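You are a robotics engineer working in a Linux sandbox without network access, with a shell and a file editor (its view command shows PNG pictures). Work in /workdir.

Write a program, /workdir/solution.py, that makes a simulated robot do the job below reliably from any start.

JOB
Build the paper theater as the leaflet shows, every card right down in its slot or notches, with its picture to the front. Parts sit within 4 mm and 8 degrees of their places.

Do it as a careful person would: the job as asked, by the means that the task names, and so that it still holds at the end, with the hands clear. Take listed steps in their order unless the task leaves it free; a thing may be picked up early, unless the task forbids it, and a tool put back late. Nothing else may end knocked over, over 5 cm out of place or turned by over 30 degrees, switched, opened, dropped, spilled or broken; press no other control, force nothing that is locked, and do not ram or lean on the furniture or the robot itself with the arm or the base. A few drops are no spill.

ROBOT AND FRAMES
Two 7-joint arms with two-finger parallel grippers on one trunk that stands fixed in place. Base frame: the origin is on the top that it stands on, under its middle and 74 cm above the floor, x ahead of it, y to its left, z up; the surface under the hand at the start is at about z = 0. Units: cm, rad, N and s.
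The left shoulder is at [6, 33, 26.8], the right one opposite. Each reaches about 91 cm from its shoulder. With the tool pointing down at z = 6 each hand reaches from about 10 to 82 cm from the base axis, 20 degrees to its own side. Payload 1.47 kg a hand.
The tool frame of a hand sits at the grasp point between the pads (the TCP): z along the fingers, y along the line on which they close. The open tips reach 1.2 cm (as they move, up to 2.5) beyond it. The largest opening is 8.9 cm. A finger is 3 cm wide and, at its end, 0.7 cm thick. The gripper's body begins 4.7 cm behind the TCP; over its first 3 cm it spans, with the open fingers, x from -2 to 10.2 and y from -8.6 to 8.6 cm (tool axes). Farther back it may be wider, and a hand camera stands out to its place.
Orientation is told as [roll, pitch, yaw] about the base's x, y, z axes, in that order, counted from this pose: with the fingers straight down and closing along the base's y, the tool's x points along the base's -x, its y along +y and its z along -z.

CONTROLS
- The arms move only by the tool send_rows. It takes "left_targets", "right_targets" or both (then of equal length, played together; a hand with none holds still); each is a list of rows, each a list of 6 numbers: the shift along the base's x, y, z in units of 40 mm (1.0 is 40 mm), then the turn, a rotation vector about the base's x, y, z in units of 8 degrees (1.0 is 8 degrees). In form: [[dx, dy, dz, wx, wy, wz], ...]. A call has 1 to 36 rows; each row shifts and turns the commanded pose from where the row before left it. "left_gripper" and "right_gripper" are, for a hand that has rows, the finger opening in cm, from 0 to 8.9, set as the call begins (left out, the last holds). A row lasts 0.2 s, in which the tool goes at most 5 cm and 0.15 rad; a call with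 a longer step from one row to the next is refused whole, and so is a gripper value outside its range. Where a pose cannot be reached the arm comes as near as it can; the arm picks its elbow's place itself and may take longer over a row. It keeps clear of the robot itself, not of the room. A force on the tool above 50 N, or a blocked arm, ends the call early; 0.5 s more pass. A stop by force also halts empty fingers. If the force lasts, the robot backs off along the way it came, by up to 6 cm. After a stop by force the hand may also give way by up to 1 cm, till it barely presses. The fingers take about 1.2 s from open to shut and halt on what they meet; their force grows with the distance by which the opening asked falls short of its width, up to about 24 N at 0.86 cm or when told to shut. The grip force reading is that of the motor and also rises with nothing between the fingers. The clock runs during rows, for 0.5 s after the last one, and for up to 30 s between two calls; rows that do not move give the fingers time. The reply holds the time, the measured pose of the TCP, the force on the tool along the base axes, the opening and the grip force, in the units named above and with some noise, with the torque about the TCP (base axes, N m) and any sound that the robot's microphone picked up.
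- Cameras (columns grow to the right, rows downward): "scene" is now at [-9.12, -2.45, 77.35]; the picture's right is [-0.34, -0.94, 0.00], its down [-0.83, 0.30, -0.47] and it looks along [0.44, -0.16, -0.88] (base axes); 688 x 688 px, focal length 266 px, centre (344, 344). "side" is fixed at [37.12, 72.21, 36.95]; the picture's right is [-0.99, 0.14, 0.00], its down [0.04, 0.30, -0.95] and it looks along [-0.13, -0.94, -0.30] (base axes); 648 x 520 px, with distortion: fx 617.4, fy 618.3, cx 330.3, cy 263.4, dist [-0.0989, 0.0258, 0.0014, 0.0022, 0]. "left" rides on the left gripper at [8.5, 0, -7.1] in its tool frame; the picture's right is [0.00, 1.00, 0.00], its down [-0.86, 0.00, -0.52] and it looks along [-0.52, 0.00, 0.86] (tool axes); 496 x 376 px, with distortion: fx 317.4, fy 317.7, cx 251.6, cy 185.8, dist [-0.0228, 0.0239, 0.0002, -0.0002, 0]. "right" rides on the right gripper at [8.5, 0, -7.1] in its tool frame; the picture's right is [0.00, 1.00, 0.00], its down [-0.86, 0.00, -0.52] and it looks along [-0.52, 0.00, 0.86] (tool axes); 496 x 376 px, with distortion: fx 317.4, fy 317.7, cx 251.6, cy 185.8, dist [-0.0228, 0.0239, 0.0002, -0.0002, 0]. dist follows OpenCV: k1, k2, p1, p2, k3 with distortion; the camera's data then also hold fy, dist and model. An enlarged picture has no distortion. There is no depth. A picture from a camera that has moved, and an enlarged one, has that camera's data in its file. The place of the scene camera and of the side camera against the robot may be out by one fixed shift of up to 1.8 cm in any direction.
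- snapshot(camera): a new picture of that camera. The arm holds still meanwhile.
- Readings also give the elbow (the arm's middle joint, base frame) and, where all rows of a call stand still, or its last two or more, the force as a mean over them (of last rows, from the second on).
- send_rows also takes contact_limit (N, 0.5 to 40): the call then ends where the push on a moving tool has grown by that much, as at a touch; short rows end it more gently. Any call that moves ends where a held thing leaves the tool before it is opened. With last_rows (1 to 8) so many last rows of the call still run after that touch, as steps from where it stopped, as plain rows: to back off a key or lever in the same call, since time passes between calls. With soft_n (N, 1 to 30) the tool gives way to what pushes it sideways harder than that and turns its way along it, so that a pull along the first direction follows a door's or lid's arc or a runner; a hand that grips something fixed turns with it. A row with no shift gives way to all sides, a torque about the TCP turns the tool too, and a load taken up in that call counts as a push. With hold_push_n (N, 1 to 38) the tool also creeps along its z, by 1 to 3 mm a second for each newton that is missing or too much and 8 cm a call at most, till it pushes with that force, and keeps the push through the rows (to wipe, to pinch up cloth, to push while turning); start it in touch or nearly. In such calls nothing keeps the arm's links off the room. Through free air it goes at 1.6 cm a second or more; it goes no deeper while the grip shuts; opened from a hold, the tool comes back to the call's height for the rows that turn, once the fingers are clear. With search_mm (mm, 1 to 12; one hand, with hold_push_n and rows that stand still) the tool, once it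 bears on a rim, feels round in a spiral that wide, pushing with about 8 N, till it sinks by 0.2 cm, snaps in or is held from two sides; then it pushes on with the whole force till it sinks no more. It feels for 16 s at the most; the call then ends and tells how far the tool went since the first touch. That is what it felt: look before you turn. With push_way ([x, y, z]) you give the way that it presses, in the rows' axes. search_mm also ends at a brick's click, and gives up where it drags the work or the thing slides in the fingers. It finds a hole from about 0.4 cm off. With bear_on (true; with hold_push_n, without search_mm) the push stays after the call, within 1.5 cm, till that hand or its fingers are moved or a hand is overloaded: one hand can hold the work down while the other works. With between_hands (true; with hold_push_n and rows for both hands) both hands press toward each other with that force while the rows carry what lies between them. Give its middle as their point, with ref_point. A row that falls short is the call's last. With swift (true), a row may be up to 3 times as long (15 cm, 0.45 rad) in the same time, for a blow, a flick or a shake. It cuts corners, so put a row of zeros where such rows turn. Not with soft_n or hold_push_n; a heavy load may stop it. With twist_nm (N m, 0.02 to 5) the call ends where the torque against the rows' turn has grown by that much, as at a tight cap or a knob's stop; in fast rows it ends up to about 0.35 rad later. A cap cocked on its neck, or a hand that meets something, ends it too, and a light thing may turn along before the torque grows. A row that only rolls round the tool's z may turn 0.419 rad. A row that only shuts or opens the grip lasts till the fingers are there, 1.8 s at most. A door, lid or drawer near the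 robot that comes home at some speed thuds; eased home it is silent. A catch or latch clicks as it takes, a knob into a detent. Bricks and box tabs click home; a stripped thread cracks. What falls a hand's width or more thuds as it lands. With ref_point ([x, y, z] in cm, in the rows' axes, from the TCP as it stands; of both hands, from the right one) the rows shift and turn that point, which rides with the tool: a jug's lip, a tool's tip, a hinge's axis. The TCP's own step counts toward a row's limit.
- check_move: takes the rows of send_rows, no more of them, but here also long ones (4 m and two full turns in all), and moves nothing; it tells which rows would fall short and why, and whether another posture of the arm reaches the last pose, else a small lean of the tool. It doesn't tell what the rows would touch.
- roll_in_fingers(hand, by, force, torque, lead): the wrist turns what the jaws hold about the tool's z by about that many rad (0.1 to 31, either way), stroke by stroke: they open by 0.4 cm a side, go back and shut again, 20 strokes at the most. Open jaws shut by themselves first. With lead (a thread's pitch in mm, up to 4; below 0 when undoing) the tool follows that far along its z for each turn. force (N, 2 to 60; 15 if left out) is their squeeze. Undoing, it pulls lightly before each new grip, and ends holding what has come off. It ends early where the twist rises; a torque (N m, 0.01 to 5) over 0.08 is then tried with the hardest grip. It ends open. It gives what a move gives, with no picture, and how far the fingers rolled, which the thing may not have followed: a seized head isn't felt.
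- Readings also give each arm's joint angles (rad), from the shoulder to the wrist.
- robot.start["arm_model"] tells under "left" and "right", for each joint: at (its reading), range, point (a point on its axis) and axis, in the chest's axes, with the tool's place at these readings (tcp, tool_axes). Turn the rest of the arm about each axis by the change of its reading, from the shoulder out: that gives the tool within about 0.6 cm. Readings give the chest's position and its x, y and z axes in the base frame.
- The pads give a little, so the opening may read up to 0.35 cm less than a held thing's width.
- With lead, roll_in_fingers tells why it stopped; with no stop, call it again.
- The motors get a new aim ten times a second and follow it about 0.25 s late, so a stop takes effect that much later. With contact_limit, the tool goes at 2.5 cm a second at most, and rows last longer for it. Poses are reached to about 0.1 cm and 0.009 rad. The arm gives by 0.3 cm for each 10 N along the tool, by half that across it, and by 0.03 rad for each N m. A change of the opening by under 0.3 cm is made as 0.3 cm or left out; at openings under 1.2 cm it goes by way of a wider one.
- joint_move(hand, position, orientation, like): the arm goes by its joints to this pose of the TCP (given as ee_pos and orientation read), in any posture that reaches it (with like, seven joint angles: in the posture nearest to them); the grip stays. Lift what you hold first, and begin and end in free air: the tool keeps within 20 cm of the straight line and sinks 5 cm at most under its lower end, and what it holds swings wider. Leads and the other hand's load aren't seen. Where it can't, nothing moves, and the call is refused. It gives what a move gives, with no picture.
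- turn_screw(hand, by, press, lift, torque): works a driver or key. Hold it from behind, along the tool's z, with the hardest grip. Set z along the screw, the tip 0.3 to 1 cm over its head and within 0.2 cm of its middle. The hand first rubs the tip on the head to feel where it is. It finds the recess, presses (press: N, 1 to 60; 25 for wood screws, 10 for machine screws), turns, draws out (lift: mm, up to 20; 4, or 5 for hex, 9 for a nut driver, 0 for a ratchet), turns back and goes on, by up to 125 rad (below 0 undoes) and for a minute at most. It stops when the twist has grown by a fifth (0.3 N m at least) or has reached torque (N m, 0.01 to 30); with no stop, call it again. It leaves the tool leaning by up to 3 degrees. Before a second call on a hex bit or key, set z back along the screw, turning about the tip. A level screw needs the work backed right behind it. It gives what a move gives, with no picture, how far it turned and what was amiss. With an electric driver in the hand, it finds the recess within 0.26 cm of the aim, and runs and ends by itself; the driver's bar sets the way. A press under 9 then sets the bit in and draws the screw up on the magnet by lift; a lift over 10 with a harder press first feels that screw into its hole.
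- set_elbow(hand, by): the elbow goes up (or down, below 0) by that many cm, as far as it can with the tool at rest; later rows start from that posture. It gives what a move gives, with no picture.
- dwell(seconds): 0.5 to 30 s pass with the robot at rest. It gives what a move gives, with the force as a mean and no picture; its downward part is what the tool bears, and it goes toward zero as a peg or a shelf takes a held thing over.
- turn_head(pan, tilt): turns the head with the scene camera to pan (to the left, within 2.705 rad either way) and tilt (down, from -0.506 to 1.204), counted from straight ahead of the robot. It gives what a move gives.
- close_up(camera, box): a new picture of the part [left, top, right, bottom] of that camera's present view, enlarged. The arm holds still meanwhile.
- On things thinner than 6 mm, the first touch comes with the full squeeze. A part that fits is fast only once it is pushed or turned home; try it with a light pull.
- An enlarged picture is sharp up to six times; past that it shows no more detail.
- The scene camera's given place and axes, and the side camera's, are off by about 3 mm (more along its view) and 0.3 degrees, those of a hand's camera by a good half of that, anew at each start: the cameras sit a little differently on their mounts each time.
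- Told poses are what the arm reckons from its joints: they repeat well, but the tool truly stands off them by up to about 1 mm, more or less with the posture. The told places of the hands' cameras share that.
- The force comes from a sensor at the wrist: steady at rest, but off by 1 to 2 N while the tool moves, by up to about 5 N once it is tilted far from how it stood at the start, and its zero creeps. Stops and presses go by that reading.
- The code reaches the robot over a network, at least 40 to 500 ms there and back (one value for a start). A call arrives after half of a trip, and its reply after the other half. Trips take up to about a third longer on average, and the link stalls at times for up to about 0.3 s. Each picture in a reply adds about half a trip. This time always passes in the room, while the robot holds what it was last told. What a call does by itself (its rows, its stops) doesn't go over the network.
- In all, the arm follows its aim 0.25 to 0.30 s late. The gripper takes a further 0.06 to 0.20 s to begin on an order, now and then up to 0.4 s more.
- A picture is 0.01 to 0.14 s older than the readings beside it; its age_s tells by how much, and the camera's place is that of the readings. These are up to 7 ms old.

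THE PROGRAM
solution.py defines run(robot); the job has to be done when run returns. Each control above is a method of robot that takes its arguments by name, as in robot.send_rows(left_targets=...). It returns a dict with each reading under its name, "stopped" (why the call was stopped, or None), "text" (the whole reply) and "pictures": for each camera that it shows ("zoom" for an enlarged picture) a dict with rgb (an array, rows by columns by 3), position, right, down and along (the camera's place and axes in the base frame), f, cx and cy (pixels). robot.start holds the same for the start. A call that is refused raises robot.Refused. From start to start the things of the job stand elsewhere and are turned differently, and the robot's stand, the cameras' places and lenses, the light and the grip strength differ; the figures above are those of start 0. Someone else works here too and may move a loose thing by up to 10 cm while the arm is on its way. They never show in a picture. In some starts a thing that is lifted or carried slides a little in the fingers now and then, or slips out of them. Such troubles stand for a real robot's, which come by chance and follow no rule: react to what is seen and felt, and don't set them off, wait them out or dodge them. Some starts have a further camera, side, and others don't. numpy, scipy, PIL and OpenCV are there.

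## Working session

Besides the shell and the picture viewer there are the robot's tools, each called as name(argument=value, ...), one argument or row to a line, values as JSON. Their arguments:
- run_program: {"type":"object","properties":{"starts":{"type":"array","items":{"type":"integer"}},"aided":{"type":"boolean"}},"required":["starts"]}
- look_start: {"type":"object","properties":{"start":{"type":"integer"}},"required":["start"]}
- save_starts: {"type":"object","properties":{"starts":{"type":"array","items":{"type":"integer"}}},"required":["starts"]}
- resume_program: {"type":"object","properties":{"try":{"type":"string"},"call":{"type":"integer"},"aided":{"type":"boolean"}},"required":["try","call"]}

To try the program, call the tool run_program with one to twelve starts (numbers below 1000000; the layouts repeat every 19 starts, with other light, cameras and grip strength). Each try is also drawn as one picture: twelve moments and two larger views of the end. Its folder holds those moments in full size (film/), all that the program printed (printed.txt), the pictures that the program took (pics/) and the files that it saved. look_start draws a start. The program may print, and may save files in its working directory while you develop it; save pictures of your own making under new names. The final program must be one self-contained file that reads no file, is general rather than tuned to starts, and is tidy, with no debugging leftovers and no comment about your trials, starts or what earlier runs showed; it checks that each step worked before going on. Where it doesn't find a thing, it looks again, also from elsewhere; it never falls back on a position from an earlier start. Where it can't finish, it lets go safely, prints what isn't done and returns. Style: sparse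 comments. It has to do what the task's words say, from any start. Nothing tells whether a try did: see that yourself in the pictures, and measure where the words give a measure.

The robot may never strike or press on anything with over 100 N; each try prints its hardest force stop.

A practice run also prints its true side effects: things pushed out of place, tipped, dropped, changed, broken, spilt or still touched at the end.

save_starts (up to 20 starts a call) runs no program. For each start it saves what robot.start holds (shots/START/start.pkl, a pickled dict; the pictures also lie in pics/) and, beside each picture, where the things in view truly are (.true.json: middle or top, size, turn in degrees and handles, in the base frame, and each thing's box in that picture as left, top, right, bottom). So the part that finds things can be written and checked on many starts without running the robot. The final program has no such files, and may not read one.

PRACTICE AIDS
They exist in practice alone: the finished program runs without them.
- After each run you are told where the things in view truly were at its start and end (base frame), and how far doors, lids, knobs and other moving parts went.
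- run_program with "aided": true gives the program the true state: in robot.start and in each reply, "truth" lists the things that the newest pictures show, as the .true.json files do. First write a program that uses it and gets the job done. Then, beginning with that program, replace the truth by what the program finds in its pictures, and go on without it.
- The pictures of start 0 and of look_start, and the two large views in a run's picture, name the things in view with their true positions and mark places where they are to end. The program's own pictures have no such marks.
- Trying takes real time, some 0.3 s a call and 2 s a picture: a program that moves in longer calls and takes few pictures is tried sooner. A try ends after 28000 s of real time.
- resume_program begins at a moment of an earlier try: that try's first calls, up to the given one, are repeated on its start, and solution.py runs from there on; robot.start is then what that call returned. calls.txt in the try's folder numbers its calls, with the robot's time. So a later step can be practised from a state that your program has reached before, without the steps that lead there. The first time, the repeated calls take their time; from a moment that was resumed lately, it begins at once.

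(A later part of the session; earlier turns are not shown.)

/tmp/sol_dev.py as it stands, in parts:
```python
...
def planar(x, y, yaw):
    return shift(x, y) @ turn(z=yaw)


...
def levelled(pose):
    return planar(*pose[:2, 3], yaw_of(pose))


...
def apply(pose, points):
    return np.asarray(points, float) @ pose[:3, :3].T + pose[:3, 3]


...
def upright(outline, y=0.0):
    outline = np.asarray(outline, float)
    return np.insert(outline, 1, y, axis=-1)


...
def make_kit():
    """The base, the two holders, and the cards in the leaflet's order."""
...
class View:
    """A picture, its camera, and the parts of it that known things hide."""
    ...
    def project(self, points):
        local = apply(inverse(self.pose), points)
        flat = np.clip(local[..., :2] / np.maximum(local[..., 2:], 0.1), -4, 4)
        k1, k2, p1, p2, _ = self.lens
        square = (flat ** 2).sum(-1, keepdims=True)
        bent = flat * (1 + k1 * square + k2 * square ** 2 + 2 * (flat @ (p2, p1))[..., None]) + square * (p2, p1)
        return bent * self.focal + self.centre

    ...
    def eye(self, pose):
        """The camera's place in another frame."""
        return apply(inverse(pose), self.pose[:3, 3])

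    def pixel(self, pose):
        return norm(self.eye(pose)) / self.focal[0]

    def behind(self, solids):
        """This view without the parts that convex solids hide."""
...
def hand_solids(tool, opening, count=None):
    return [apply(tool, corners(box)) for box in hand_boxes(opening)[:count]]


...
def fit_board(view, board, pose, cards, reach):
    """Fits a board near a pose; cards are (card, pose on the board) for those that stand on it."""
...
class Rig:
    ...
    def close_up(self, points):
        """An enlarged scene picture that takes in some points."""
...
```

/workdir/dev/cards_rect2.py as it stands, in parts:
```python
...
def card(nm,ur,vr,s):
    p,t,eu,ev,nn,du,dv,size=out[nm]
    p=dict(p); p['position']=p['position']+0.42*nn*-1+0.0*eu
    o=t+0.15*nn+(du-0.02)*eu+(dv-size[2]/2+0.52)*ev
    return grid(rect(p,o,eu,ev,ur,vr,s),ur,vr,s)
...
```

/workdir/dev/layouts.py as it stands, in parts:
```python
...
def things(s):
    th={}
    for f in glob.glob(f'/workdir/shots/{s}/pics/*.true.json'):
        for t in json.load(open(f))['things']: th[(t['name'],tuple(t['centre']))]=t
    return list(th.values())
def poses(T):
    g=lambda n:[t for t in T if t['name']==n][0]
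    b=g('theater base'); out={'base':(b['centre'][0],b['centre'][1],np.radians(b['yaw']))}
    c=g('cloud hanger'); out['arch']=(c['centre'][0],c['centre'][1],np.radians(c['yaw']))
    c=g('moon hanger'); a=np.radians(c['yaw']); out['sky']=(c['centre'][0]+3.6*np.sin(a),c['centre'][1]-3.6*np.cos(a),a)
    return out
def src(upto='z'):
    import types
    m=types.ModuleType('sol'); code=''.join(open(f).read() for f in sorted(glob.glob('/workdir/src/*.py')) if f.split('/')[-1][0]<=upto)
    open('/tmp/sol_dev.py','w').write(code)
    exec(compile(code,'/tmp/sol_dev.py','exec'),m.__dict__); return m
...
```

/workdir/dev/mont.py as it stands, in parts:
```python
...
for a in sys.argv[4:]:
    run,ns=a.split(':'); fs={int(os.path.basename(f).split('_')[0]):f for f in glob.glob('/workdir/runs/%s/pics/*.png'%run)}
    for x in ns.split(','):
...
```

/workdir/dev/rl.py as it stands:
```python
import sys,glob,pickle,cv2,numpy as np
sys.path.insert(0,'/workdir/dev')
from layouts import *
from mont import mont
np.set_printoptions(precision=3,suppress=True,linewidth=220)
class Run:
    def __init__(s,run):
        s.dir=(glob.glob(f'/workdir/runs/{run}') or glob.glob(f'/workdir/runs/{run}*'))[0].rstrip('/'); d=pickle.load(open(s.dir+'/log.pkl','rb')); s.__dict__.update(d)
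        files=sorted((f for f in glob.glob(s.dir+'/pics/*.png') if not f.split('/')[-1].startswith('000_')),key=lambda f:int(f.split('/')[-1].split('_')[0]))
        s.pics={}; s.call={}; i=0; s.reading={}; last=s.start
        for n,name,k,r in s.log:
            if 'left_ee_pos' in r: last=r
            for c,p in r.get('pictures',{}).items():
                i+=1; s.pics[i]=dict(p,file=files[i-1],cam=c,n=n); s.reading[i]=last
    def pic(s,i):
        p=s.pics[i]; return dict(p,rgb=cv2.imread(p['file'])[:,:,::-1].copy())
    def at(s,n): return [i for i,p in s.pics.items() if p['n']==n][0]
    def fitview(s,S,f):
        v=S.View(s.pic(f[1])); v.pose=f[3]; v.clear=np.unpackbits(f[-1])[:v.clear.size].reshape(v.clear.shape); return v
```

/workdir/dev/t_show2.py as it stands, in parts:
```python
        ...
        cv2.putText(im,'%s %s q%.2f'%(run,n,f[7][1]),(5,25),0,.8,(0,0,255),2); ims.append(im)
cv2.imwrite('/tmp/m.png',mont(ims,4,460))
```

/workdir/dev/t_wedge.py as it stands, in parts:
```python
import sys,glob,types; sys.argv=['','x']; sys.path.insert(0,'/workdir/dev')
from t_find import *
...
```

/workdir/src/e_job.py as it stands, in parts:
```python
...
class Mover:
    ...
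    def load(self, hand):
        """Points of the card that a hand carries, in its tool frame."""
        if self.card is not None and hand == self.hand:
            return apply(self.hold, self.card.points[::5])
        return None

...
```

resume_program(
  try="047_start101",
  call=182,
  aided=true,
)

```text
start 101: the program ran to its end; ended at 402 s after 1 calls; force stops 0; side effects: none; picture: runs/054_start101/film.png
truly, at the start (base frame, cm): theater base middle [27.4, -11.0, 1.1], turned -1.0 degrees; night sky card middle [37.3, -32.5, 7.5], turned -90.0 degrees; hill card middle [38.4, 13.4, 4.3], turned -93.0 degrees; pine tree card middle [29.9, -37.7, 5.2], turned -90.0 degrees; cottage card middle [31.0, 9.8, 4.4], turned -93.0 degrees; hedgehog card middle [29.8, -28.2, 3.2], turned -90.0 degrees; toadstool card middle [31.5, 18.8, 3.6], turned -93.0 degrees; fence card middle [22.7, -32.5, 2.4], turned -90.0 degrees; stage arch middle [42.3, 13.2, 7.5], turned -93.0 degrees; notched rail middle [27.6, 14.0, 2.2], turned -93.0 degrees; notched rail middle [26.3, -32.5, 2.2], turned -90.0 degrees; moon hanger middle [33.5, -32.5, 4.0], turned -90.0 degrees; cloud hanger middle [34.8, 13.6, 3.3], turned -93.0 degrees; card holder middle [34.8, 13.6, 0.9], turned -93.0 degrees; card holder middle [29.9, -32.5, 0.9], turned -90.0 degrees; mini mister middle [38.3, 38.5, 4.1], turned -90.0 degrees
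truly, at the end (base frame, cm): theater base middle [27.4, -11.1, 1.1], turned -1.0 degrees; night sky card middle [27.6, -5.1, 7.7], turned -1.0 degrees; hill card middle [27.5, -7.5, 4.5], turned -1.0 degrees; pine tree card middle [22.9, -9.8, 5.3], turned -1.0 degrees; cottage card middle [30.9, -9.9, 4.6], turned -1.0 degrees; hedgehog card middle [29.8, -28.2, 3.2], turned -90.0 degrees; toadstool card middle [31.5, 18.8, 3.6], turned -93.0 degrees; fence card middle [22.6, -32.6, 2.4], turned -90.0 degrees; stage arch middle [42.3, 13.2, 7.5], turned -93.0 degrees; notched rail middle [27.6, 14.0, 2.2], turned -93.0 degrees; notched rail middle [26.2, -32.5, 2.2], turned -90.0 degrees; moon hanger middle [33.4, -32.5, 4.0], turned -90.0 degrees; cloud hanger middle [34.8, 13.6, 3.3], turned -93.0 degrees; black dauber middle [45.3, 38.5, 3.9], turned -105.0 degrees; mini mister middle [38.3, 38.5, 4.1], turned -90.0 degrees; pink dauber middle [45.3, 45.5, 3.9], turned -65.0 degrees
theater base [27.4, -11.1, 1.1] -1.0 0
pine tree card [22.9, -9.8, 5.3] -1.0 1
cottage card [30.9, -9.9, 4.6] -1.0 0
```

```bash
cd /workdir; cat dev/t_insp2.py dev/layouts.py | head -70; ls -d runs/*/pics | wc -l; for d in runs/*/; do n=$(ls $d/pics 2>/dev/null | wc -l); [ $n -gt 100 ] && echo -n "$(basename $d):$n$([ -f $d/log.pkl ] && echo L) "; done
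```

```text
import sys; sys.path.insert(0,'dev')
from rl import *
S=src(); base,holders,cards=S.make_kit(); T={}
for d in sorted(glob.glob('runs/034*')):
    R=Run(d.split('/')[-1])
    for when in ('fence','cloud hanger'):
        cs=cards[:7] if when=='fence' else cards; M={c:[[] for _ in range(5)] for c in cs}
        for f in R.fits:
            if f[0]!='insp' or f[3] in (270,'head') or f[2]!=when: continue
            v=S.View(R.pic(f[1])); v.pose=f[4]; v.clear=np.unpackbits(f[-1])[:v.clear.size].reshape(v.clear.shape)
            for c in cs: c.berth=c.seats[0]
            base.pose=S.levelled(S.fit_board(v,base,f[5],[(c,c.berth.local) for c in cs],0).pose)
            for c in cs:
                P=[np.eye(4),S.shift(z=-0.6),S.shift(z=-1.1)]+[S.inverse(S.shift(s*c.half_foot)@S.turn(y=s*min(0.25,0.55/c.half_foot))@S.shift(-s*c.half_foot)) for s in (1,-1)]
                for m,p in zip(M[c],P):
                    c.berth=S.Berth(base,c.seats[0].local@p,1)
                    try: m+=S.rim_marks(v,c,[o for o in cs if o is not c])
                    except Exception as e: print('EXC',c.name,str(e)[:80])
                c.berth=c.seats[0]
        for c in cs: T.setdefault((when,c.name),[]).append([np.mean(m) if len(m)>12 else np.nan for m in M[c]])
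for k,a in T.items():
    a=np.array(a); print('%-14s'%k[1],'%.2f |'%a[:,0].min(),' '.join('%.2f'%x for x in np.median(a[:,1:],0)))
import sys,json,glob,pickle,numpy as np
def things(s):
    th={}
    for f in glob.glob(f'/workdir/shots/{s}/pics/*.true.json'):
        for t in json.load(open(f))['things']: th[(t['name'],tuple(t['centre']))]=t
    return list(th.values())
def poses(T):
    g=lambda n:[t for t in T if t['name']==n][0]
    b=g('theater base'); out={'base':(b['centre'][0],b['centre'][1],np.radians(b['yaw']))}
    c=g('cloud hanger'); out['arch']=(c['centre'][0],c['centre'][1],np.radians(c['yaw']))
    c=g('moon hanger'); a=np.radians(c['yaw']); out['sky']=(c['centre'][0]+3.6*np.sin(a),c['centre'][1]-3.6*np.cos(a),a)
    return out
def src(upto='z'):
    import types
    m=types.ModuleType('sol'); code=''.join(open(f).read() for f in sorted(glob.glob('/workdir/src/*.py')) if f.split('/')[-1][0]<=upto)
    open('/tmp/sol_dev.py','w').write(code)
    exec(compile(code,'/tmp/sol_dev.py','exec'),m.__dict__); return m
def start(s): return pickle.load(open(f'/workdir/shots/{s}/start.pkl','rb'))
55
038_start57:430L 038_start59:266L 038_start60:314L 038_start62:578L 038_start63:976L 038_start64:310L 039_start65:244L 039_start66:196L 039_start67:196L 039_start68:194L 039_start69:344L 039_start70:196L 039_start71:196L 039_start72:212L 044_start73:478L 044_start74:312L 044_start75:458L 044_start76:310L 044_start77:496L 044_start78:492L 045_start73:1448L 046_start79:254 046_start80:236 046_start81:220 046_start82:184 046_start83:186 046_start84:214 046_start85:186 046_start86:222 046_start87:200 046_start88:186 046_start89:200 046_start90:194 047_start100:194 047_start101:330 047_start102:186 047_start91:458 047_start92:3576 047_start93:198 047_start94:184 047_start95:200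 047_start96:190 047_start97:190 047_start98:188 047_start99:376 
```

```bash
cd /workdir; export OMP_NUM_THREADS=1; cat > dev/ul.py <<'E'
# helpers for unaided runs (no log.pkl)
import sys,glob,os,json,cv2,numpy as np
sys.path.insert(0,'/workdir/dev')
from layouts import *
np.set_printoptions(precision=3,suppress=True,linewidth=220)
def files(run): return {int(os.path.basename(f).split('_')[0]):f for f in sorted(glob.glob('/workdir/runs/%s/pics/*.png'%run),key=lambda f:int(os.path.basename(f).split('_')[0])) if not os.path.basename(f).startswith('000')}
def view(S,f): return S.View(dict(json.load(open(f[:-3]+'json')),rgb=cv2.imread(f)[:,:,::-1].copy()))
def tool_of(S,v):
    m=np.eye(4); m[:3]=np.column_stack([(0,1,0),(-0.856,0,-0.517),(-0.517,0,0.856),(8.5,0,-7.1)]); return v.pose@np.linalg.inv(m)
def crop(S,v,card,poses,size=380,label=''):
    c=v.project(S.apply(poses[0],card.centre)); r=int(5/v.pixel(poses[0]))+4; k=size/(2*r)
    M=np.array([[k,0,size/2-k*c[0]],[0,k,size/2-k*c[1]]]); im=cv2.warpAffine(v.rgb[:,:,::-1],M,(size,size),flags=cv2.INTER_CUBIC); im=np.clip(im*150/np.percentile(im,90),0,255).astype(np.uint8)
    for p,col in zip(poses,[(0,255,0),(255,0,255),(255,255,0)]):
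        y=np.copysign(.15,v.eye(p)[1]); px=v.project(S.apply(p,S.upright(card.loops[0],y)))*k+M[:,2]; cv2.polylines(im,[np.round(px*8).astype(np.int32)],True,col,1,cv2.LINE_AA,3)
    cv2.putText(im,label,(3,16),0,0.5,(0,0,255),2); return im
def sheet(ims,cols,out='/tmp/m.png'):
    ims=ims+[np.zeros_like(ims[0])]*(-len(ims)%cols); cv2.imwrite(out,np.vstack([np.hstack(ims[i:i+cols]) for i in range(0,len(ims),cols)]))
E
cat > /tmp/a.py <<'E'
import sys; sys.path.insert(0,'/workdir/dev')
from ul import *
S=src(); base,hs,cards=S.make_kit(); ims=[]
for run,pose,ns in (('047_start101',(27.4,-11.1,-1),((235,4),(259,5),(714,7),(725,7),(728,7),(749,7),(772,8),(796,9),(818,10),(852,12),(858,12))),('047_start92',(27.6,-7.1,-175.6),((289,7),(375,9),(433,12),(439,12)))):
    F=files(run)
    for n,k in ns:
        v=view(S,F[n]); v=v.behind(S.hand_solids(tool_of(S,v),0.3,14))
        f=S.fit_board(v,base,S.planar(*pose[:2],np.radians(pose[2])),[(c,c.seats[0].local) for c in cards[:k]],0.8); base.pose=S.levelled(f.pose)
        ims.append(crop(S,v,cards[3],[cards[3].seats[0].pose],label='%s %d q%.2f'%(run[9:],n,f.quality)))
sheet(ims,5)
E
python3 /tmp/a.py
```

```text
(no output)
```

View /tmp/m.png

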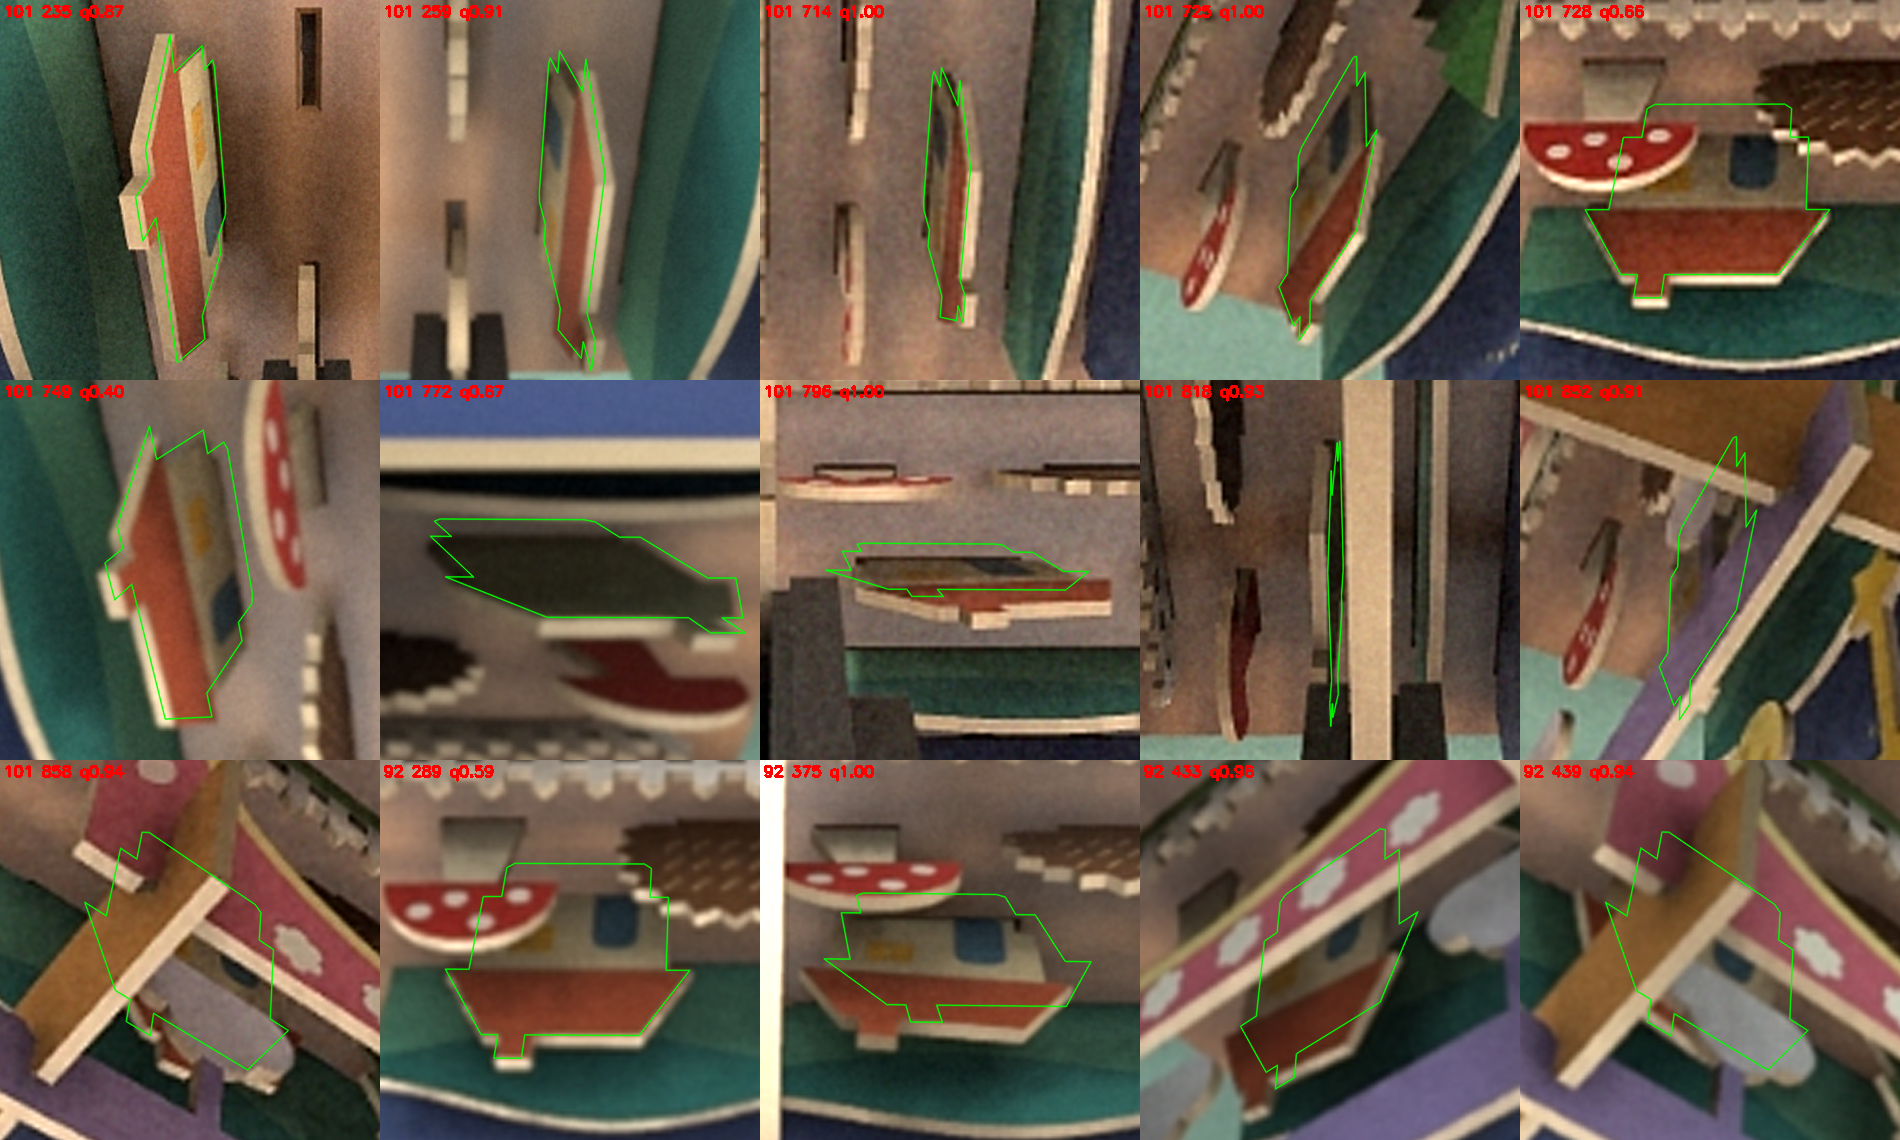

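resume_program(
  try="047_start92",
  call=309,
  aided=true,
)

```text
start 92: the program ran to its end; ended at 643 s after 1 calls; force stops 0; side effects: theater rail is still touched; picture: runs/055_start92/film.png
truly, at the start (base frame, cm): theater base middle [27.5, -7.1, 1.1], turned -176.0 degrees; night sky card middle [43.4, -30.4, 7.5], turned -81.0 degrees; hill card middle [30.6, 22.1, 4.3], turned -103.0 degrees; pine tree card middle [36.8, -36.7, 5.2], turned -81.0 degrees; cottage card middle [22.7, 19.8, 4.4], turned -103.0 degrees; hedgehog card middle [35.3, -27.3, 3.2], turned -81.0 degrees; toadstool card middle [24.7, 28.6, 3.6], turned -103.0 degrees; fence card middle [28.9, -32.7, 2.4], turned -81.0 degrees; stage arch middle [34.4, 21.3, 7.5], turned -103.0 degrees; notched rail middle [20.1, 24.5, 2.2], turned -103.0 degrees; notched rail middle [32.5, -32.1, 2.2], turned -81.0 degrees; moon hanger middle [39.6, -31.0, 4.0], turned -81.0 degrees; cloud hanger middle [27.1, 22.9, 3.3], turned -103.0 degrees; card holder middle [27.1, 22.9, 0.9], turned -103.0 degrees; mini mister middle [38.3, 43.5, 4.1], turned -90.0 degrees; leaflet middle [61.4, -9.3, 13.3], turned -89.0 degrees
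truly, at the end (base frame, cm): theater base middle [27.6, -7.1, 1.1], turned -175.0 degrees; night sky card middle [28.1, -13.1, 7.7], turned -176.0 degrees; hill card middle [27.9, -10.7, 4.5], turned -176.0 degrees; pine tree card middle [32.3, -7.9, 5.4], turned -176.0 degrees; cottage card middle [24.3, -8.5, 4.6], turned -175.0 degrees; hedgehog card middle [28.8, -5.8, 3.4], turned -175.0 degrees; toadstool card middle [21.9, -6.3, 3.8], turned -176.0 degrees; fence card middle [27.3, -3.5, 2.6], turned -175.0 degrees; stage arch middle [27.1, -1.1, 7.7], turned -176.0 degrees; notched rail middle [35.6, -6.6, 14.2], turned -85.0 degrees; notched rail middle [32.5, -32.1, 2.2], turned -81.0 degrees; moon hanger middle [39.6, -31.0, 4.0], turned -81.0 degrees; cloud hanger middle [27.1, 22.9, 3.3], turned -103.0 degrees; leaflet middle [61.4, -9.3, 13.3], turned -89.0 degrees; card holder middle [36.0, -31.6, 0.9], turned -81.0 degrees; card holder middle [27.1, 22.9, 0.9], turned -103.0 degrees
theater base [27.6, -7.1, 1.1] -175.0 0
pine tree card [32.3, -7.9, 5.4] -176.0 0
cottage card [24.3, -8.5, 4.6] -175.0 0
```

```bash
cd /workdir; cat > solution.py <<'E'
def run(robot):
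    def tell(tag, r):
        s = robot.close_up(camera="scene", box=[250, 250, 500, 500])
        print(tag, r["left_ee_pos"], r["left_ft_force"], r["left_ft_torque"], r["left_opening"], (r.get("stopped") or "")[:60], [(t["name"][:4], t["centre"], t["yaw"], t["tilt"]) for t in s.get("truth", []) if t["name"].startswith(("cottage", "theater base"))])
    r = robot.start
    print(r["left_ee_pos"], r["left_ft_force"], r["left_ft_torque"], r.get("stopped"))
    tell("open", robot.send_rows(left_targets=[[0] * 6] * 3, left_gripper=0.8))
    tell("rise", robot.send_rows(left_targets=[[0, 0, 0.15, 0, 0, 0]] * 5))
E
```

```text
(no output)
```

resume_program(
  try="047_start92",
  call=309,
  aided=true,
)

```text
start 92: the program ran to its end; ended at 646 s after 4 calls; force stops 0; side effects: none; picture: runs/056_start92/film.png
truly, at the start (base frame, cm): theater base middle [27.5, -7.1, 1.1], turned -176.0 degrees; night sky card middle [43.4, -30.4, 7.5], turned -81.0 degrees; hill card middle [30.6, 22.1, 4.3], turned -103.0 degrees; pine tree card middle [36.8, -36.7, 5.2], turned -81.0 degrees; cottage card middle [22.7, 19.8, 4.4], turned -103.0 degrees; hedgehog card middle [35.3, -27.3, 3.2], turned -81.0 degrees; toadstool card middle [24.7, 28.6, 3.6], turned -103.0 degrees; fence card middle [28.9, -32.7, 2.4], turned -81.0 degrees; stage arch middle [34.4, 21.3, 7.5], turned -103.0 degrees; notched rail middle [20.1, 24.5, 2.2], turned -103.0 degrees; notched rail middle [32.5, -32.1, 2.2], turned -81.0 degrees; moon hanger middle [39.6, -31.0, 4.0], turned -81.0 degrees; cloud hanger middle [27.1, 22.9, 3.3], turned -103.0 degrees; card holder middle [27.1, 22.9, 0.9], turned -103.0 degrees; mini mister middle [38.3, 43.5, 4.1],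 turned -90.0 degrees; leaflet middle [61.4, -9.3, 13.3], turned -89.0 degrees
truly, at the end (base frame, cm): theater base middle [27.6, -7.1, 1.1], turned -176.0 degrees; night sky card middle [28.1, -13.1, 7.7], turned -176.0 degrees; hill card middle [27.9, -10.7, 4.5], turned -176.0 degrees; pine tree card middle [32.3, -7.9, 5.4], turned -176.0 degrees; cottage card middle [23.8, -8.6, 4.9], turned -176.0 degrees; hedgehog card middle [28.8, -5.8, 3.4], turned -175.0 degrees; toadstool card middle [21.9, -6.3, 3.8], turned -176.0 degrees; fence card middle [27.3, -3.5, 2.6], turned -175.0 degrees; stage arch middle [27.1, -1.1, 7.7], turned -176.0 degrees; notched rail middle [35.6, -6.5, 14.2], turned -85.0 degrees; notched rail middle [32.5, -32.1, 2.2], turned -81.0 degrees; moon hanger middle [39.6, -31.0, 4.0], turned -81.0 degrees; cloud hanger middle [27.1, 22.9, 3.3], turned -103.0 degrees; leaflet middle [61.4, -9.3, 13.3], turned -89.0 degrees; card holder middle [36.0, -31.6, 0.9], turned -81.0 degrees; card holder middle [27.1, 22.9, 0.9], turned -103.0 degrees
[35.77, -7.74, 16.95] [0.5, -0.6, 4.3] [0.14, 0.1, 0.06] None
open [35.77, -7.73, 16.95] [0.9, -0.8, -0.2] [0.07, 0.06, 0.06] 0.81  [('thea', [27.6, -7.1, 1.1], -176.0, 0), ('cott', [23.8, -8.6, 4.9], -176.0, 9)]
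rise [35.79, -7.66, 19.71] [1.0, -1.0, -0.3] [0.09, 0.08, 0.07] 0.81  [('thea', [27.6, -7.1, 1.1], -176.0, 0), ('cott', [23.8, -8.6, 4.9], -176.0, 9)]
```

```bash
cd /workdir; cat > /tmp/head.py <<'E'
def run(robot):
    def tell(tag, r):
        s = robot.close_up(camera="scene", box=[250, 250, 500, 500])
        print(tag, r["left_ee_pos"], r["left_ft_force"], r["left_ft_torque"], r["left_opening"], (r.get("stopped") or "")[:60], [(t["centre"], t["tilt"]) for t in s.get("truth", []) if t["name"].startswith(("cottage"))])
    still = [[0] * 6] * 3
E
cp /tmp/head.py solution.py; cat >> solution.py <<'E'
    tell("still", robot.send_rows(left_targets=still))
    tell("open", robot.send_rows(left_targets=still, left_gripper=0.8))
E
```

```text
(no output)
```

resume_program(
  try="047_start92",
  call=309,
  aided=true,
)

```text
start 92: the program ran to its end; ended at 646 s after 4 calls; force stops 0; side effects: none; picture: runs/057_start92/film.png
truly, at the start (base frame, cm): theater base middle [27.5, -7.1, 1.1], turned -176.0 degrees; night sky card middle [43.4, -30.4, 7.5], turned -81.0 degrees; hill card middle [30.6, 22.1, 4.3], turned -103.0 degrees; pine tree card middle [36.8, -36.7, 5.2], turned -81.0 degrees; cottage card middle [22.7, 19.8, 4.4], turned -103.0 degrees; hedgehog card middle [35.3, -27.3, 3.2], turned -81.0 degrees; toadstool card middle [24.7, 28.6, 3.6], turned -103.0 degrees; fence card middle [28.9, -32.7, 2.4], turned -81.0 degrees; stage arch middle [34.4, 21.3, 7.5], turned -103.0 degrees; notched rail middle [20.1, 24.5, 2.2], turned -103.0 degrees; notched rail middle [32.5, -32.1, 2.2], turned -81.0 degrees; moon hanger middle [39.6, -31.0, 4.0], turned -81.0 degrees; cloud hanger middle [27.1, 22.9, 3.3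], turned -103.0 degrees; card holder middle [27.1, 22.9, 0.9], turned -103.0 degrees; mini mister middle [38.3, 43.5, 4.1], turned -90.0 degrees; leaflet middle [61.4, -9.3, 13.3], turned -89.0 degrees
truly, at the end (base frame, cm): theater base middle [27.6, -7.1, 1.1], turned -176.0 degrees; night sky card middle [28.1, -13.1, 7.7], turned -176.0 degrees; hill card middle [27.9, -10.7, 4.5], turned -176.0 degrees; pine tree card middle [32.3, -7.9, 5.4], turned -176.0 degrees; cottage card middle [23.8, -8.6, 4.9], turned -176.0 degrees; hedgehog card middle [28.8, -5.8, 3.4], turned -175.0 degrees; toadstool card middle [21.9, -6.3, 3.8], turned -176.0 degrees; fence card middle [27.3, -3.5, 2.6], turned -175.0 degrees; stage arch middle [27.1, -1.1, 7.7], turned -176.0 degrees; notched rail middle [35.6, -6.5, 14.2], turned -85.0 degrees; notched rail middle [32.5, -32.1, 2.2], turned -81.0 degrees; moon hanger middle [39.6, -31.0, 4.0], turned -81.0 degrees; cloud hanger middle [27.1, 22.9, 3.3], turned -103.0 degrees; leaflet middle [61.4, -9.3, 13.3], turned -89.0 degrees; card holder middle [36.0, -31.6, 0.9], turned -81.0 degrees; card holder middle [27.1, 22.9, 0.9], turned -103.0 degrees
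still [35.78, -7.74, 16.95] [0.5, -0.7, 4.4] [0.15, 0.09, 0.07] 0.29  [([23.8, -8.6, 4.9], 9)]
open [35.78, -7.73, 16.95] [1.0, -0.7, -0.2] [0.07, 0.07, 0.07] 0.81  [([23.8, -8.6, 4.9], 9)]
```

```bash
cd /workdir; cp /tmp/head.py solution.py; cat >> solution.py <<'E'
    for i in range(6):
        s = robot.close_up(camera="scene", box=[250, 250, 500, 500])
        print(s["t"], [(t["centre"], t["tilt"]) for t in s.get("truth", []) if t["name"].startswith(("cottage"))])
E
```

```text
(no output)
```

resume_program(
  try="047_start92",
  call=309,
  aided=true,
)

```text
start 92: the program crashed; ended at 643 s after 1 calls; force stops 0; side effects: theater rail is still touched; picture: runs/058_start92/film.png
truly, at the start (base frame, cm): theater base middle [27.5, -7.1, 1.1], turned -176.0 degrees; night sky card middle [43.4, -30.4, 7.5], turned -81.0 degrees; hill card middle [30.6, 22.1, 4.3], turned -103.0 degrees; pine tree card middle [36.8, -36.7, 5.2], turned -81.0 degrees; cottage card middle [22.7, 19.8, 4.4], turned -103.0 degrees; hedgehog card middle [35.3, -27.3, 3.2], turned -81.0 degrees; toadstool card middle [24.7, 28.6, 3.6], turned -103.0 degrees; fence card middle [28.9, -32.7, 2.4], turned -81.0 degrees; stage arch middle [34.4, 21.3, 7.5], turned -103.0 degrees; notched rail middle [20.1, 24.5, 2.2], turned -103.0 degrees; notched rail middle [32.5, -32.1, 2.2], turned -81.0 degrees; moon hanger middle [39.6, -31.0, 4.0], turned -81.0 degrees; cloud hanger middle [27.1, 22.9, 3.3], turned -103.0 degrees; card holder middle [27.1, 22.9, 0.9], turned -103.0 degrees; mini mister middle [38.3, 43.5, 4.1], turned -90.0 degrees; leaflet middle [61.4, -9.3, 13.3], turned -89.0 degrees
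truly, at the end (base frame, cm): theater base middle [27.6, -7.1, 1.1], turned -175.0 degrees; night sky card middle [28.1, -13.1, 7.7], turned -176.0 degrees; hill card middle [27.9, -10.7, 4.5], turned -176.0 degrees; pine tree card middle [32.3, -7.9, 5.4], turned -176.0 degrees; cottage card middle [24.3, -8.5, 4.6], turned -175.0 degrees; hedgehog card middle [28.8, -5.8, 3.4], turned -175.0 degrees; toadstool card middle [21.9, -6.3, 3.8], turned -176.0 degrees; fence card middle [27.3, -3.5, 2.6], turned -175.0 degrees; stage arch middle [27.1, -1.1, 7.7], turned -176.0 degrees; notched rail middle [35.6, -6.6, 14.2], turned -85.0 degrees; notched rail middle [32.5, -32.1, 2.2], turned -81.0 degrees; moon hanger middle [39.6, -31.0, 4.0], turned -81.0 degrees; cloud hanger middle [27.1, 22.9, 3.3], turned -103.0 degrees; leaflet middle [61.4, -9.3, 13.3], turned -89.0 degrees; card holder middle [36.0, -31.6, 0.9], turned -81.0 degrees; card holder middle [27.1, 22.9, 0.9], turned -103.0 degrees
Traceback (most recent call last):
  File "solution.py", line 8, in run
    print(s["t"], [(t["centre"], t["tilt"]) for t in s.get("truth", []) if t["name"].startswith(("cottage"))])
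          ~^^^^^
KeyError: 't'
```

```bash
cd /workdir; cat > solution.py <<'E'
import numpy as np
def run(robot):
    last = {}
    def tell(tag, r):
        s = robot.close_up(camera="scene", box=[250, 250, 500, 500]); out = []
        for t in s.get("truth", []):
            k = t["name"][:5]
            if k in ("cotta", "pine ", "hedge", "toads", "fence", "hill "):
                v = np.r_[t["centre"], t["tilt"] / 15]
                if k in last and np.abs(v - last[k]).max() > 0.19: out.append((k, t["centre"], t["tilt"]))
                last[k] = v
        print(tag, r["left_ee_pos"][2], r["left_ft_force"][2], out or "", end=" | ")
    def z(d): return [[0, 0, d / 4, 0, 0, 0]] + [[0] * 6] * 2
    tell("ease", robot.send_rows(left_targets=z(0.2)))
    for amp in (0.1, 0.2, 0.35):
        for i in range(8):
            robot.send_rows(left_targets=(z(-amp) + z(amp)) * 6)
            robot.send_rows(left_targets=(z(-amp) + z(amp)) * 5)
            r = robot.send_rows(left_targets=z(-amp)); robot.send_rows(left_targets=z(amp))
            tell(amp, r)
E
```

```text
(no output)
```

resume_program(
  try="047_start92",
  call=309,
  aided=true,
)

```text
start 92: the program ran to its end; ended at 1048 s after 122 calls; force stops 0; side effects: theater rail is still touched; picture: runs/059_start92/film.png
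truly, at the start (base frame, cm): theater base middle [27.5, -7.1, 1.1], turned -176.0 degrees; night sky card middle [43.4, -30.4, 7.5], turned -81.0 degrees; hill card middle [30.6, 22.1, 4.3], turned -103.0 degrees; pine tree card middle [36.8, -36.7, 5.2], turned -81.0 degrees; cottage card middle [22.7, 19.8, 4.4], turned -103.0 degrees; hedgehog card middle [35.3, -27.3, 3.2], turned -81.0 degrees; toadstool card middle [24.7, 28.6, 3.6], turned -103.0 degrees; fence card middle [28.9, -32.7, 2.4], turned -81.0 degrees; stage arch middle [34.4, 21.3, 7.5], turned -103.0 degrees; notched rail middle [20.1, 24.5, 2.2], turned -103.0 degrees; notched rail middle [32.5, -32.1, 2.2], turned -81.0 degrees; moon hanger middle [39.6, -31.0, 4.0], turned -81.0 degrees; cloud hanger middle [27.1, 22.9, 3.3], turned -103.0 degrees; card holder middle [27.1, 22.9, 0.9], turned -103.0 degrees; mini mister middle [38.3, 43.5, 4.1], turned -90.0 degrees; leaflet middle [61.4, -9.3, 13.3], turned -89.0 degrees
truly, at the end (base frame, cm): theater base middle [27.6, -7.1, 1.1], turned -176.0 degrees; night sky card middle [28.1, -13.1, 7.7], turned -176.0 degrees; hill card middle [28.0, -10.7, 4.5], turned -176.0 degrees; pine tree card middle [32.3, -7.9, 5.4], turned -176.0 degrees; cottage card middle [24.4, -8.6, 4.6], turned -176.0 degrees; hedgehog card middle [28.8, -5.8, 3.4], turned -175.0 degrees; toadstool card middle [21.9, -6.3, 3.8], turned -176.0 degrees; fence card middle [27.4, -3.5, 2.6], turned -175.0 degrees; stage arch middle [27.1, -1.1, 7.7], turned -176.0 degrees; notched rail middle [35.6, -6.5, 14.2], turned -85.0 degrees; notched rail middle [32.5, -32.1, 2.2], turned -81.0 degrees; moon hanger middle [39.6, -31.0, 4.0], turned -81.0 degrees;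 cloud hanger middle [27.1, 22.9, 3.3], turned -103.0 degrees; leaflet middle [61.4, -9.3, 13.3], turned -89.0 degrees; card holder middle [36.0, -31.6, 0.9], turned -81.0 degrees; card holder middle [27.1, 22.9, 0.9], turned -103.0 degrees
ease 16.9 2.5  | 0.1 16.9 2.6  | 0.1 16.9 2.6  | 0.1 16.9 2.5  | 0.1 16.9 2.5  | 0.1 16.9 2.6 [('cotta', [24.3, -8.5, 4.6], 0)] | 0.1 16.9 2.7  | 0.1 16.9 2.5  | 0.1 16.9 2.5  | 0.2 16.9 5.1  | 0.2 16.91 4.9  | 0.2 16.91 5.3  | 0.2 16.91 5.1  | 0.2 16.9 5.1  | 0.2 16.9 5.1  | 0.2 16.9 4.1  | 0.2 16.9 4.8  | 0.35 16.9 8.2  | 0.35 16.89 8.2  | 0.35 16.91 7.9  | 0.35 16.91 8.0  | 0.35 16.9 7.7  | 0.35 16.91 7.4  | 0.35 16.91 7.5  | 0.35 16.9 7.5  |
```

```bash
cd /workdir; sed -n 110,290p src/c_vision2.py
```

```text
            judged |= region
        rims = grown(self.kinds == 0, 3) & grown((self.kinds > 0) & (self.kinds < SLOT_KIND), 3)
        return np.where(rims, np.minimum(strange, 0), strange) * judged

    def shows_things_at(self, points):
        things = grown(~grown(self.strange < 0.3, 3), 7)
        return self.at(points, things)[1] > 0

    def at(self, points, *maps):
        """Which of a grid of points are in front of the known scene, and the maps' values there."""
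        pixels = (self.view.project(points) / 2).astype(np.float32)
        depth, *values = (cv2.remap(np.float32(one), pixels, None, cv2.INTER_NEAREST) for one in (self.depth, *maps))
        return norm(points - self.view.pose[:3, 3]) < depth + 0.4, *values


class Hunt:
    """The search for a card round a place: its sightings vote in a grid for what is inside, outside and on it."""

    def __init__(self, card, middle, boards, overview):
        self.card, self.middle, self.boards, self.sightings = card, middle, boards, []
        self.centre = card.centre
        self.corner = np.r_[np.subtract(middle[:2], GRID[:2] * CELL / 2), -2 * CELL]
        indices = np.indices(GRID, np.float32).reshape(3, -1, GRID[2]).transpose(1, 2, 0)
        self.cells = (indices + 0.5) * CELL + self.corner
        self.votes = np.zeros((3, *self.cells.shape[:2]), np.float32)
        self.free = ~overview.shows_things_at(self.cells)
        self.solid = self.cells[..., 2] < -CELL / 2
        for board in boards:
            local = apply(inverse(board.pose), self.cells)
            self.solid |= ((np.abs(local[..., :2]) < np.subtract(board.half_size, 0.3)).all(-1)
                           & (local[..., 2] < board.top - 0.3) & ~over_slots(board, local, 0.55))
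        rim, outward = outline_samples(card.loops, 0.2)
        ring = upright(rim + 0.6 * outward)
        ring = ring[norm(ring[:, None] - upright(rim)).min(1) > 0.5]
        self.probes = np.vstack([spread_over(points, 60) for points in (card.inside, ring, upright(rim))]) - self.centre

    def add(self, sighting):
        self.sightings.append(sighting)
        strange = sighting.strange
        if self.card.is_like_wood:
            on_wood = (sighting.kinds > 0) & (sighting.kinds < SLOT_KIND)
            strange = np.where(on_wood, np.maximum(strange, 0.15 * strange), strange)
        in_sight, strange, edgy = sighting.at(self.cells, strange, sighting.edgy)
        bare = -np.maximum(strange, 0) - 0.7 * np.maximum(edgy, 0)
        self.votes += (in_sight & self.free) * np.array([strange, bare, edgy])

    def guesses(self, random, count):
        """Poses of the card's middle: anyhow where the votes are, flat on any top, and along the slots."""
        poses = np.tile(np.eye(4), (3, count, 1, 1))
        anyhow, flat, slotted = poses
        inside = (self.votes[0] * ~self.solid).reshape(GRID)
        weights = np.maximum(inside - np.maximum(uniform_filter(inside, 21), 0), 0.01).ravel().astype(float) ** 3
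        a, b, c = self.cells.reshape(-1, 3)[random.choice(len(weights), (3, count), p=weights / weights.sum())]
        normal = np.cross(b - a, c - a) + random.normal(size=(count, 3))
        across = np.cross(normal, random.normal(size=(count, 3)))
        for column, axis in enumerate((across, normal, np.cross(across, normal))):
            anyhow[:, :3, column] = axis / norm(axis)[:, None]
        anyhow[:, :3, 3] = a - (anyhow[:, :3, :3] @ self.probes[random.integers(60, size=count), :, None])[..., 0]
        angles = np.stack([random.choice([-1, 1], count) * np.pi / 2, random.uniform(-np.pi, np.pi, count)], 1)
        flat[:, :3, :3] = Rotation.from_euler("xz", angles).as_matrix()
        flat[:, :3, 3] = anyhow[:, :3, 3]
        flat[:count // 2, :2, 3] = self.corner[:2] + CELL * GRID[:2] * random.uniform(0.15, 0.85, (count // 2, 2))
        flat[:, 2, 3] = top_under(self.boards, flat[:, :3, 3]) + HALF_THICK
        slots = np.array([board.pose @ shift(u, v, board.top - 1.4)
                          for board in self.boards for u, v, _ in board.slots])
        angles = np.stack([random.uniform(-np.pi, np.pi, count) * random.integers(2, size=count),
                           random.integers(2, size=count) * np.pi], 1)
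        slotted[:, :3, :3] = Rotation.from_euler("yz", angles).as_matrix()
        slotted[:, 0, 3] = random.uniform(-9, 9, count)
        slotted[:, 2, 3] = -(slotted[:, 2, :3] @ self.probes[120:].T).min(1)
        slotted[:] = slots[random.integers(len(slots), size=count)] @ slotted
        return poses

    def scores(self, votes, poses):
        poses = (shift(*-self.corner) @ poses).astype(np.float32) / CELL
        cells = poses[:, :3, :3] @ np.float32(self.probes.T) + poses[:, :3, 3:]
        x, y, z = (np.clip(cells[:, axis].astype(np.int32), 0, GRID[axis] - 1) for axis in range(3))
        return votes[np.repeat([0, 1, 2], 60), x, y, z].sum(1) / 60

    def candidates(self):
        """The best guesses of each sort climb the votes by random steps; yields those that end unlike each other."""
        random = np.random.default_rng(len(self.sightings))
        sharp = self.votes / len(self.sightings)
        sharp[0] -= 2 * self.solid + 0.008 * norm(self.cells[..., :2] - self.middle[:2])
        sharp = sharp.reshape(3, *GRID)[:, 1:-1, 1:-1, :-1]
        sharp = np.pad(sharp, ((0, 0), (1, 1), (1, 1), (0, 1)), constant_values=-0.3)
        soft = gaussian_filter(sharp, (0, 0.9, 0.9, 0.9))
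        arms = np.sqrt(np.sum(self.probes ** 2, 1).mean() - np.mean(self.probes ** 2, 0)) + 0.5
        for poses, freedom in zip(self.guesses(random, 50000), (np.ones(6), IN_PLANE, IN_PLANE)):
            scores = np.concatenate([self.scores(soft, part) for part in np.array_split(poses, 12)])
            for votes, kept, rounds, step in ((soft, 2000, 20, 0.7), (soft, 400, 40, 0.4), (sharp, 80, 100, 0.2)):
                poses = poses[self.unlike(poses, scores, kept, 0.6 + step)]
                scores = self.scores(votes, poses)
                for _ in range(rounds):
                    size = (len(poses), 6)
                    moves = random.normal(size=size) * random.integers(2, size=size) * step * freedom
                    steps = np.tile(np.eye(4), (len(poses), 1, 1))
                    steps[:, :3, :3] = Rotation.from_rotvec(moves[:, 3:] / arms).as_matrix()
                    steps[:, :3, 3] = moves[:, :3]
                    tried = poses @ steps
                    new = self.scores(votes, tried)
                    poses[new > scores], scores = tried[new > scores], np.maximum(new, scores)
            for best in {*self.unlike(poses, scores, 6, 0.8), *self.unlike(poses, scores, 10, 3)}:
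                yield poses[best] @ shift(*-self.centre), scores[best]

    def unlike(self, poses, scores, count, apart):
        """The best poses, without those that are close to a better one."""
        order = np.argsort(-scores)[:4 * count + 200]
        marks = (poses[order, :3] @ np.insert(self.probes[120::15], 3, 1, axis=1).T).reshape(len(order), -1)
        pairs = KDTree(marks).query_pairs(2 * apart, output_type="ndarray")
        return np.delete(order, pairs.max(1))[:count]

    def fitted(self, pose, prior):
        """Fits the card's edges in all the sightings at once."""
        middle = CARD_PLANE @ shift(self.centre[0], self.centre[2])
        plane, total = pose @ middle, np.zeros(6)
        for reach in (0.7, 0.5, 0.35, 0.25, 0.18):
            rows, offs, shown, telling = [np.zeros((0, 6))], [[]], [np.zeros(0, bool)], [[]]
            for sighting in self.sightings:
                eye = sighting.view.eye(plane)
                edges = card_edges(self.card, sighting.view.eye(plane @ inverse(middle) @ CARD_PLANE))
                edges = edges._replace(points=edges.points - (self.centre[0], self.centre[2], 0))
                edges = chosen(edges, sighting.at(apply(plane, edges.points[None]))[0][0])
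                if abs(eye[2]) > 0.2 * norm(eye) and len(edges.points):
                    seen, off, shows = nearest_edges(sighting.view, plane, edges, None, reach)
                    lever = levers(seen, eye)
                    rows.append(lever / norm(lever[:, :3])[:, None])
                    offs.append(off / norm(lever[:, :3]))
                    shown.append(shows)
                    if len(off):
                        near_face = seen.points[:, 2] * eye[2] > 0
                        telling.append(near_face * sighting.at(apply(plane, seen.points[None]), sighting.plain)[1][0])
            rows, offs, shown = np.vstack(rows), np.concatenate(offs), np.concatenate(shown)
            move = robust_solve(rows[shown], offs[shown], 0.3 * reach, prior, total)
            total += move
            plane = plane @ nudge(move)
        telling = np.concatenate(telling)
        good = telling @ (shown & (np.abs(offs - rows @ move) < 0.09))
        return Fit(plane @ inverse(middle), good / (telling.sum() + 25), good)

    def fits(self):
        """The candidates, fitted freely and, where they lie low, flat on what is under them, with their ranks."""
        for guess, score in self.candidates():
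            pose, quality, _ = self.fitted(guess, (0.5, 0.5, 0.5, 0.1, 0.1, 0.1))
            yield quality + score / 3, pose
            centre, normal = apply(pose, self.centre), pose[:3, 1] * np.sign(pose[2, 1])
            level = top_under(self.boards, centre) + HALF_THICK
            if normal[2] > 0.85 and abs(centre[2] - level) < 1.2:
                righting = np.cross(normal, (0, 0, 1)) / np.sinc(math.acos(min(normal[2], 1)) / np.pi)
                flat = shift(*centre[:2], level) @ turn(*righting) @ shift(*-centre) @ pose
                pose, quality, _ = self.fitted(flat, (0.5, 0.5, 1e-4, 1e-5, 1e-5, 0.1))
                if top_under(self.boards, apply(pose, self.card.inside)).max() < level:
                    yield quality + score / 3 + 0.08, pose

    def unsteadiness(self, pose, props):
        """From 0 to 1, by how far the card's middle lies outside of the places where something bears it."""
        points = apply(pose, self.card.points)
        borne = np.minimum(points[:, 2] - top_under(self.boards, points), props.query(points)[0] - 0.2) < 0.55
        if not borne.any():
            return 1
        hull = cv2.convexHull(np.float32(points[borne, :2]))
        return np.clip(-cv2.pointPolygonTest(hull, apply(pose, self.centre)[:2].tolist(), True) - 0.8, 0, 1)

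    def verdict(self, standing, doubted):
        """The likeliest pose, its rank and its lead; an unsteady pose, or one that came to nothing, ranks lower."""
        props = KDTree(np.vstack([(0, 0, 0)] + [apply(card.berth.pose, card.points) for card in standing]))
        ranked = []
        for rank, pose in self.fits():
            doubts = sum(self.card.mismatch(pose, other) < 0.3 for other in doubted)
            ranked.append((rank - 0.2 * self.unsteadiness(pose, props) - 0.08 * doubts, pose))
        rank, pose = max(ranked, key=lambda item: item[0])
        rival = max([other_rank for other_rank, other in ranked if self.card.mismatch(pose, other) > 1.5], default=0)
        return pose, rank, rank - rival


def top_under(boards, points):
    """The height of the board or table under points."""
    return np.max([board.top * (np.abs(apply(inverse(board.pose), points)[..., :2]) < board.half_size).all(-1)
                   for board in boards], 0)
```

save_starts(
  starts=[92,101],
)

```text
shots/92: start.pkl, pics/000_scene.true.json, pics/000_right.true.json, pics/000_left.true.json, pics/000_side.true.json
shots/101: start.pkl, pics/000_scene.true.json, pics/000_right.true.json, pics/000_left.true.json, pics/000_side.true.json
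```

```bash
cd /workdir; export OMP_NUM_THREADS=1; python3 - <<'E'
import sys; sys.path.insert(0,'dev')
from layouts import *
for s in range(19):
    try: p=poses(things(s)); print(s,' '.join('%s(%.0f %.0f %.0f)'%(k,v[0],v[1],np.degrees(v[2])) for k,v in p.items()))
    except Exception as e: print(s,e)
E
```

```text
0 base(37 -12 -136) arch(39 16 -110) sky(24 -41 -77)
1 base(29 2 -14) arch(27 27 -77) sky(28 -22 -91)
2 base(26 -2 -4) arch(35 26 -91) sky(36 -30 -102)
3 base(31 6 95) arch(26 31 -108) sky(33 -24 -96)
4 base(14 0 89) arch(28 28 -104) sky(26 -26 -79)
5 base(38 -1 150) arch(32 28 -88) sky(28 -29 -103)
6 base(27 -11 -1) arch(35 14 -93) sky(30 -32 -90)
7 base(38 5 109) arch(38 31 -90) sky(25 -24 -68)
8 base(24 -5 24) arch(23 21 -106) sky(38 -35 -66)
9 base(38 2 149) arch(30 32 -94) sky(31 -26 -122)
10 base(38 -0 -10) arch(32 30 -71) sky(38 -25 -91)
11 base(36 -1 -96) arch(41 24 -74) sky(40 -30 -98)
12 base(31 1 -162) arch(30 26 -93) sky(32 -31 -91)
13 base(21 13 -39) arch(38 41 -105) sky(21 -14 -95)
14 base(32 0 166) arch(34 28 -85) sky(33 -26 -104)
15 base(37 -25 172) arch(25 2 -100) sky(22 -51 -97)
16 base(28 -7 -176) arch(27 23 -103) sky(36 -32 -81)
17 base(29 2 -82) arch(33 31 -117) sky(37 -24 -94)
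18 base(35 -7 -4) arch(27 18 -62) sky(28 -35 -81)
```

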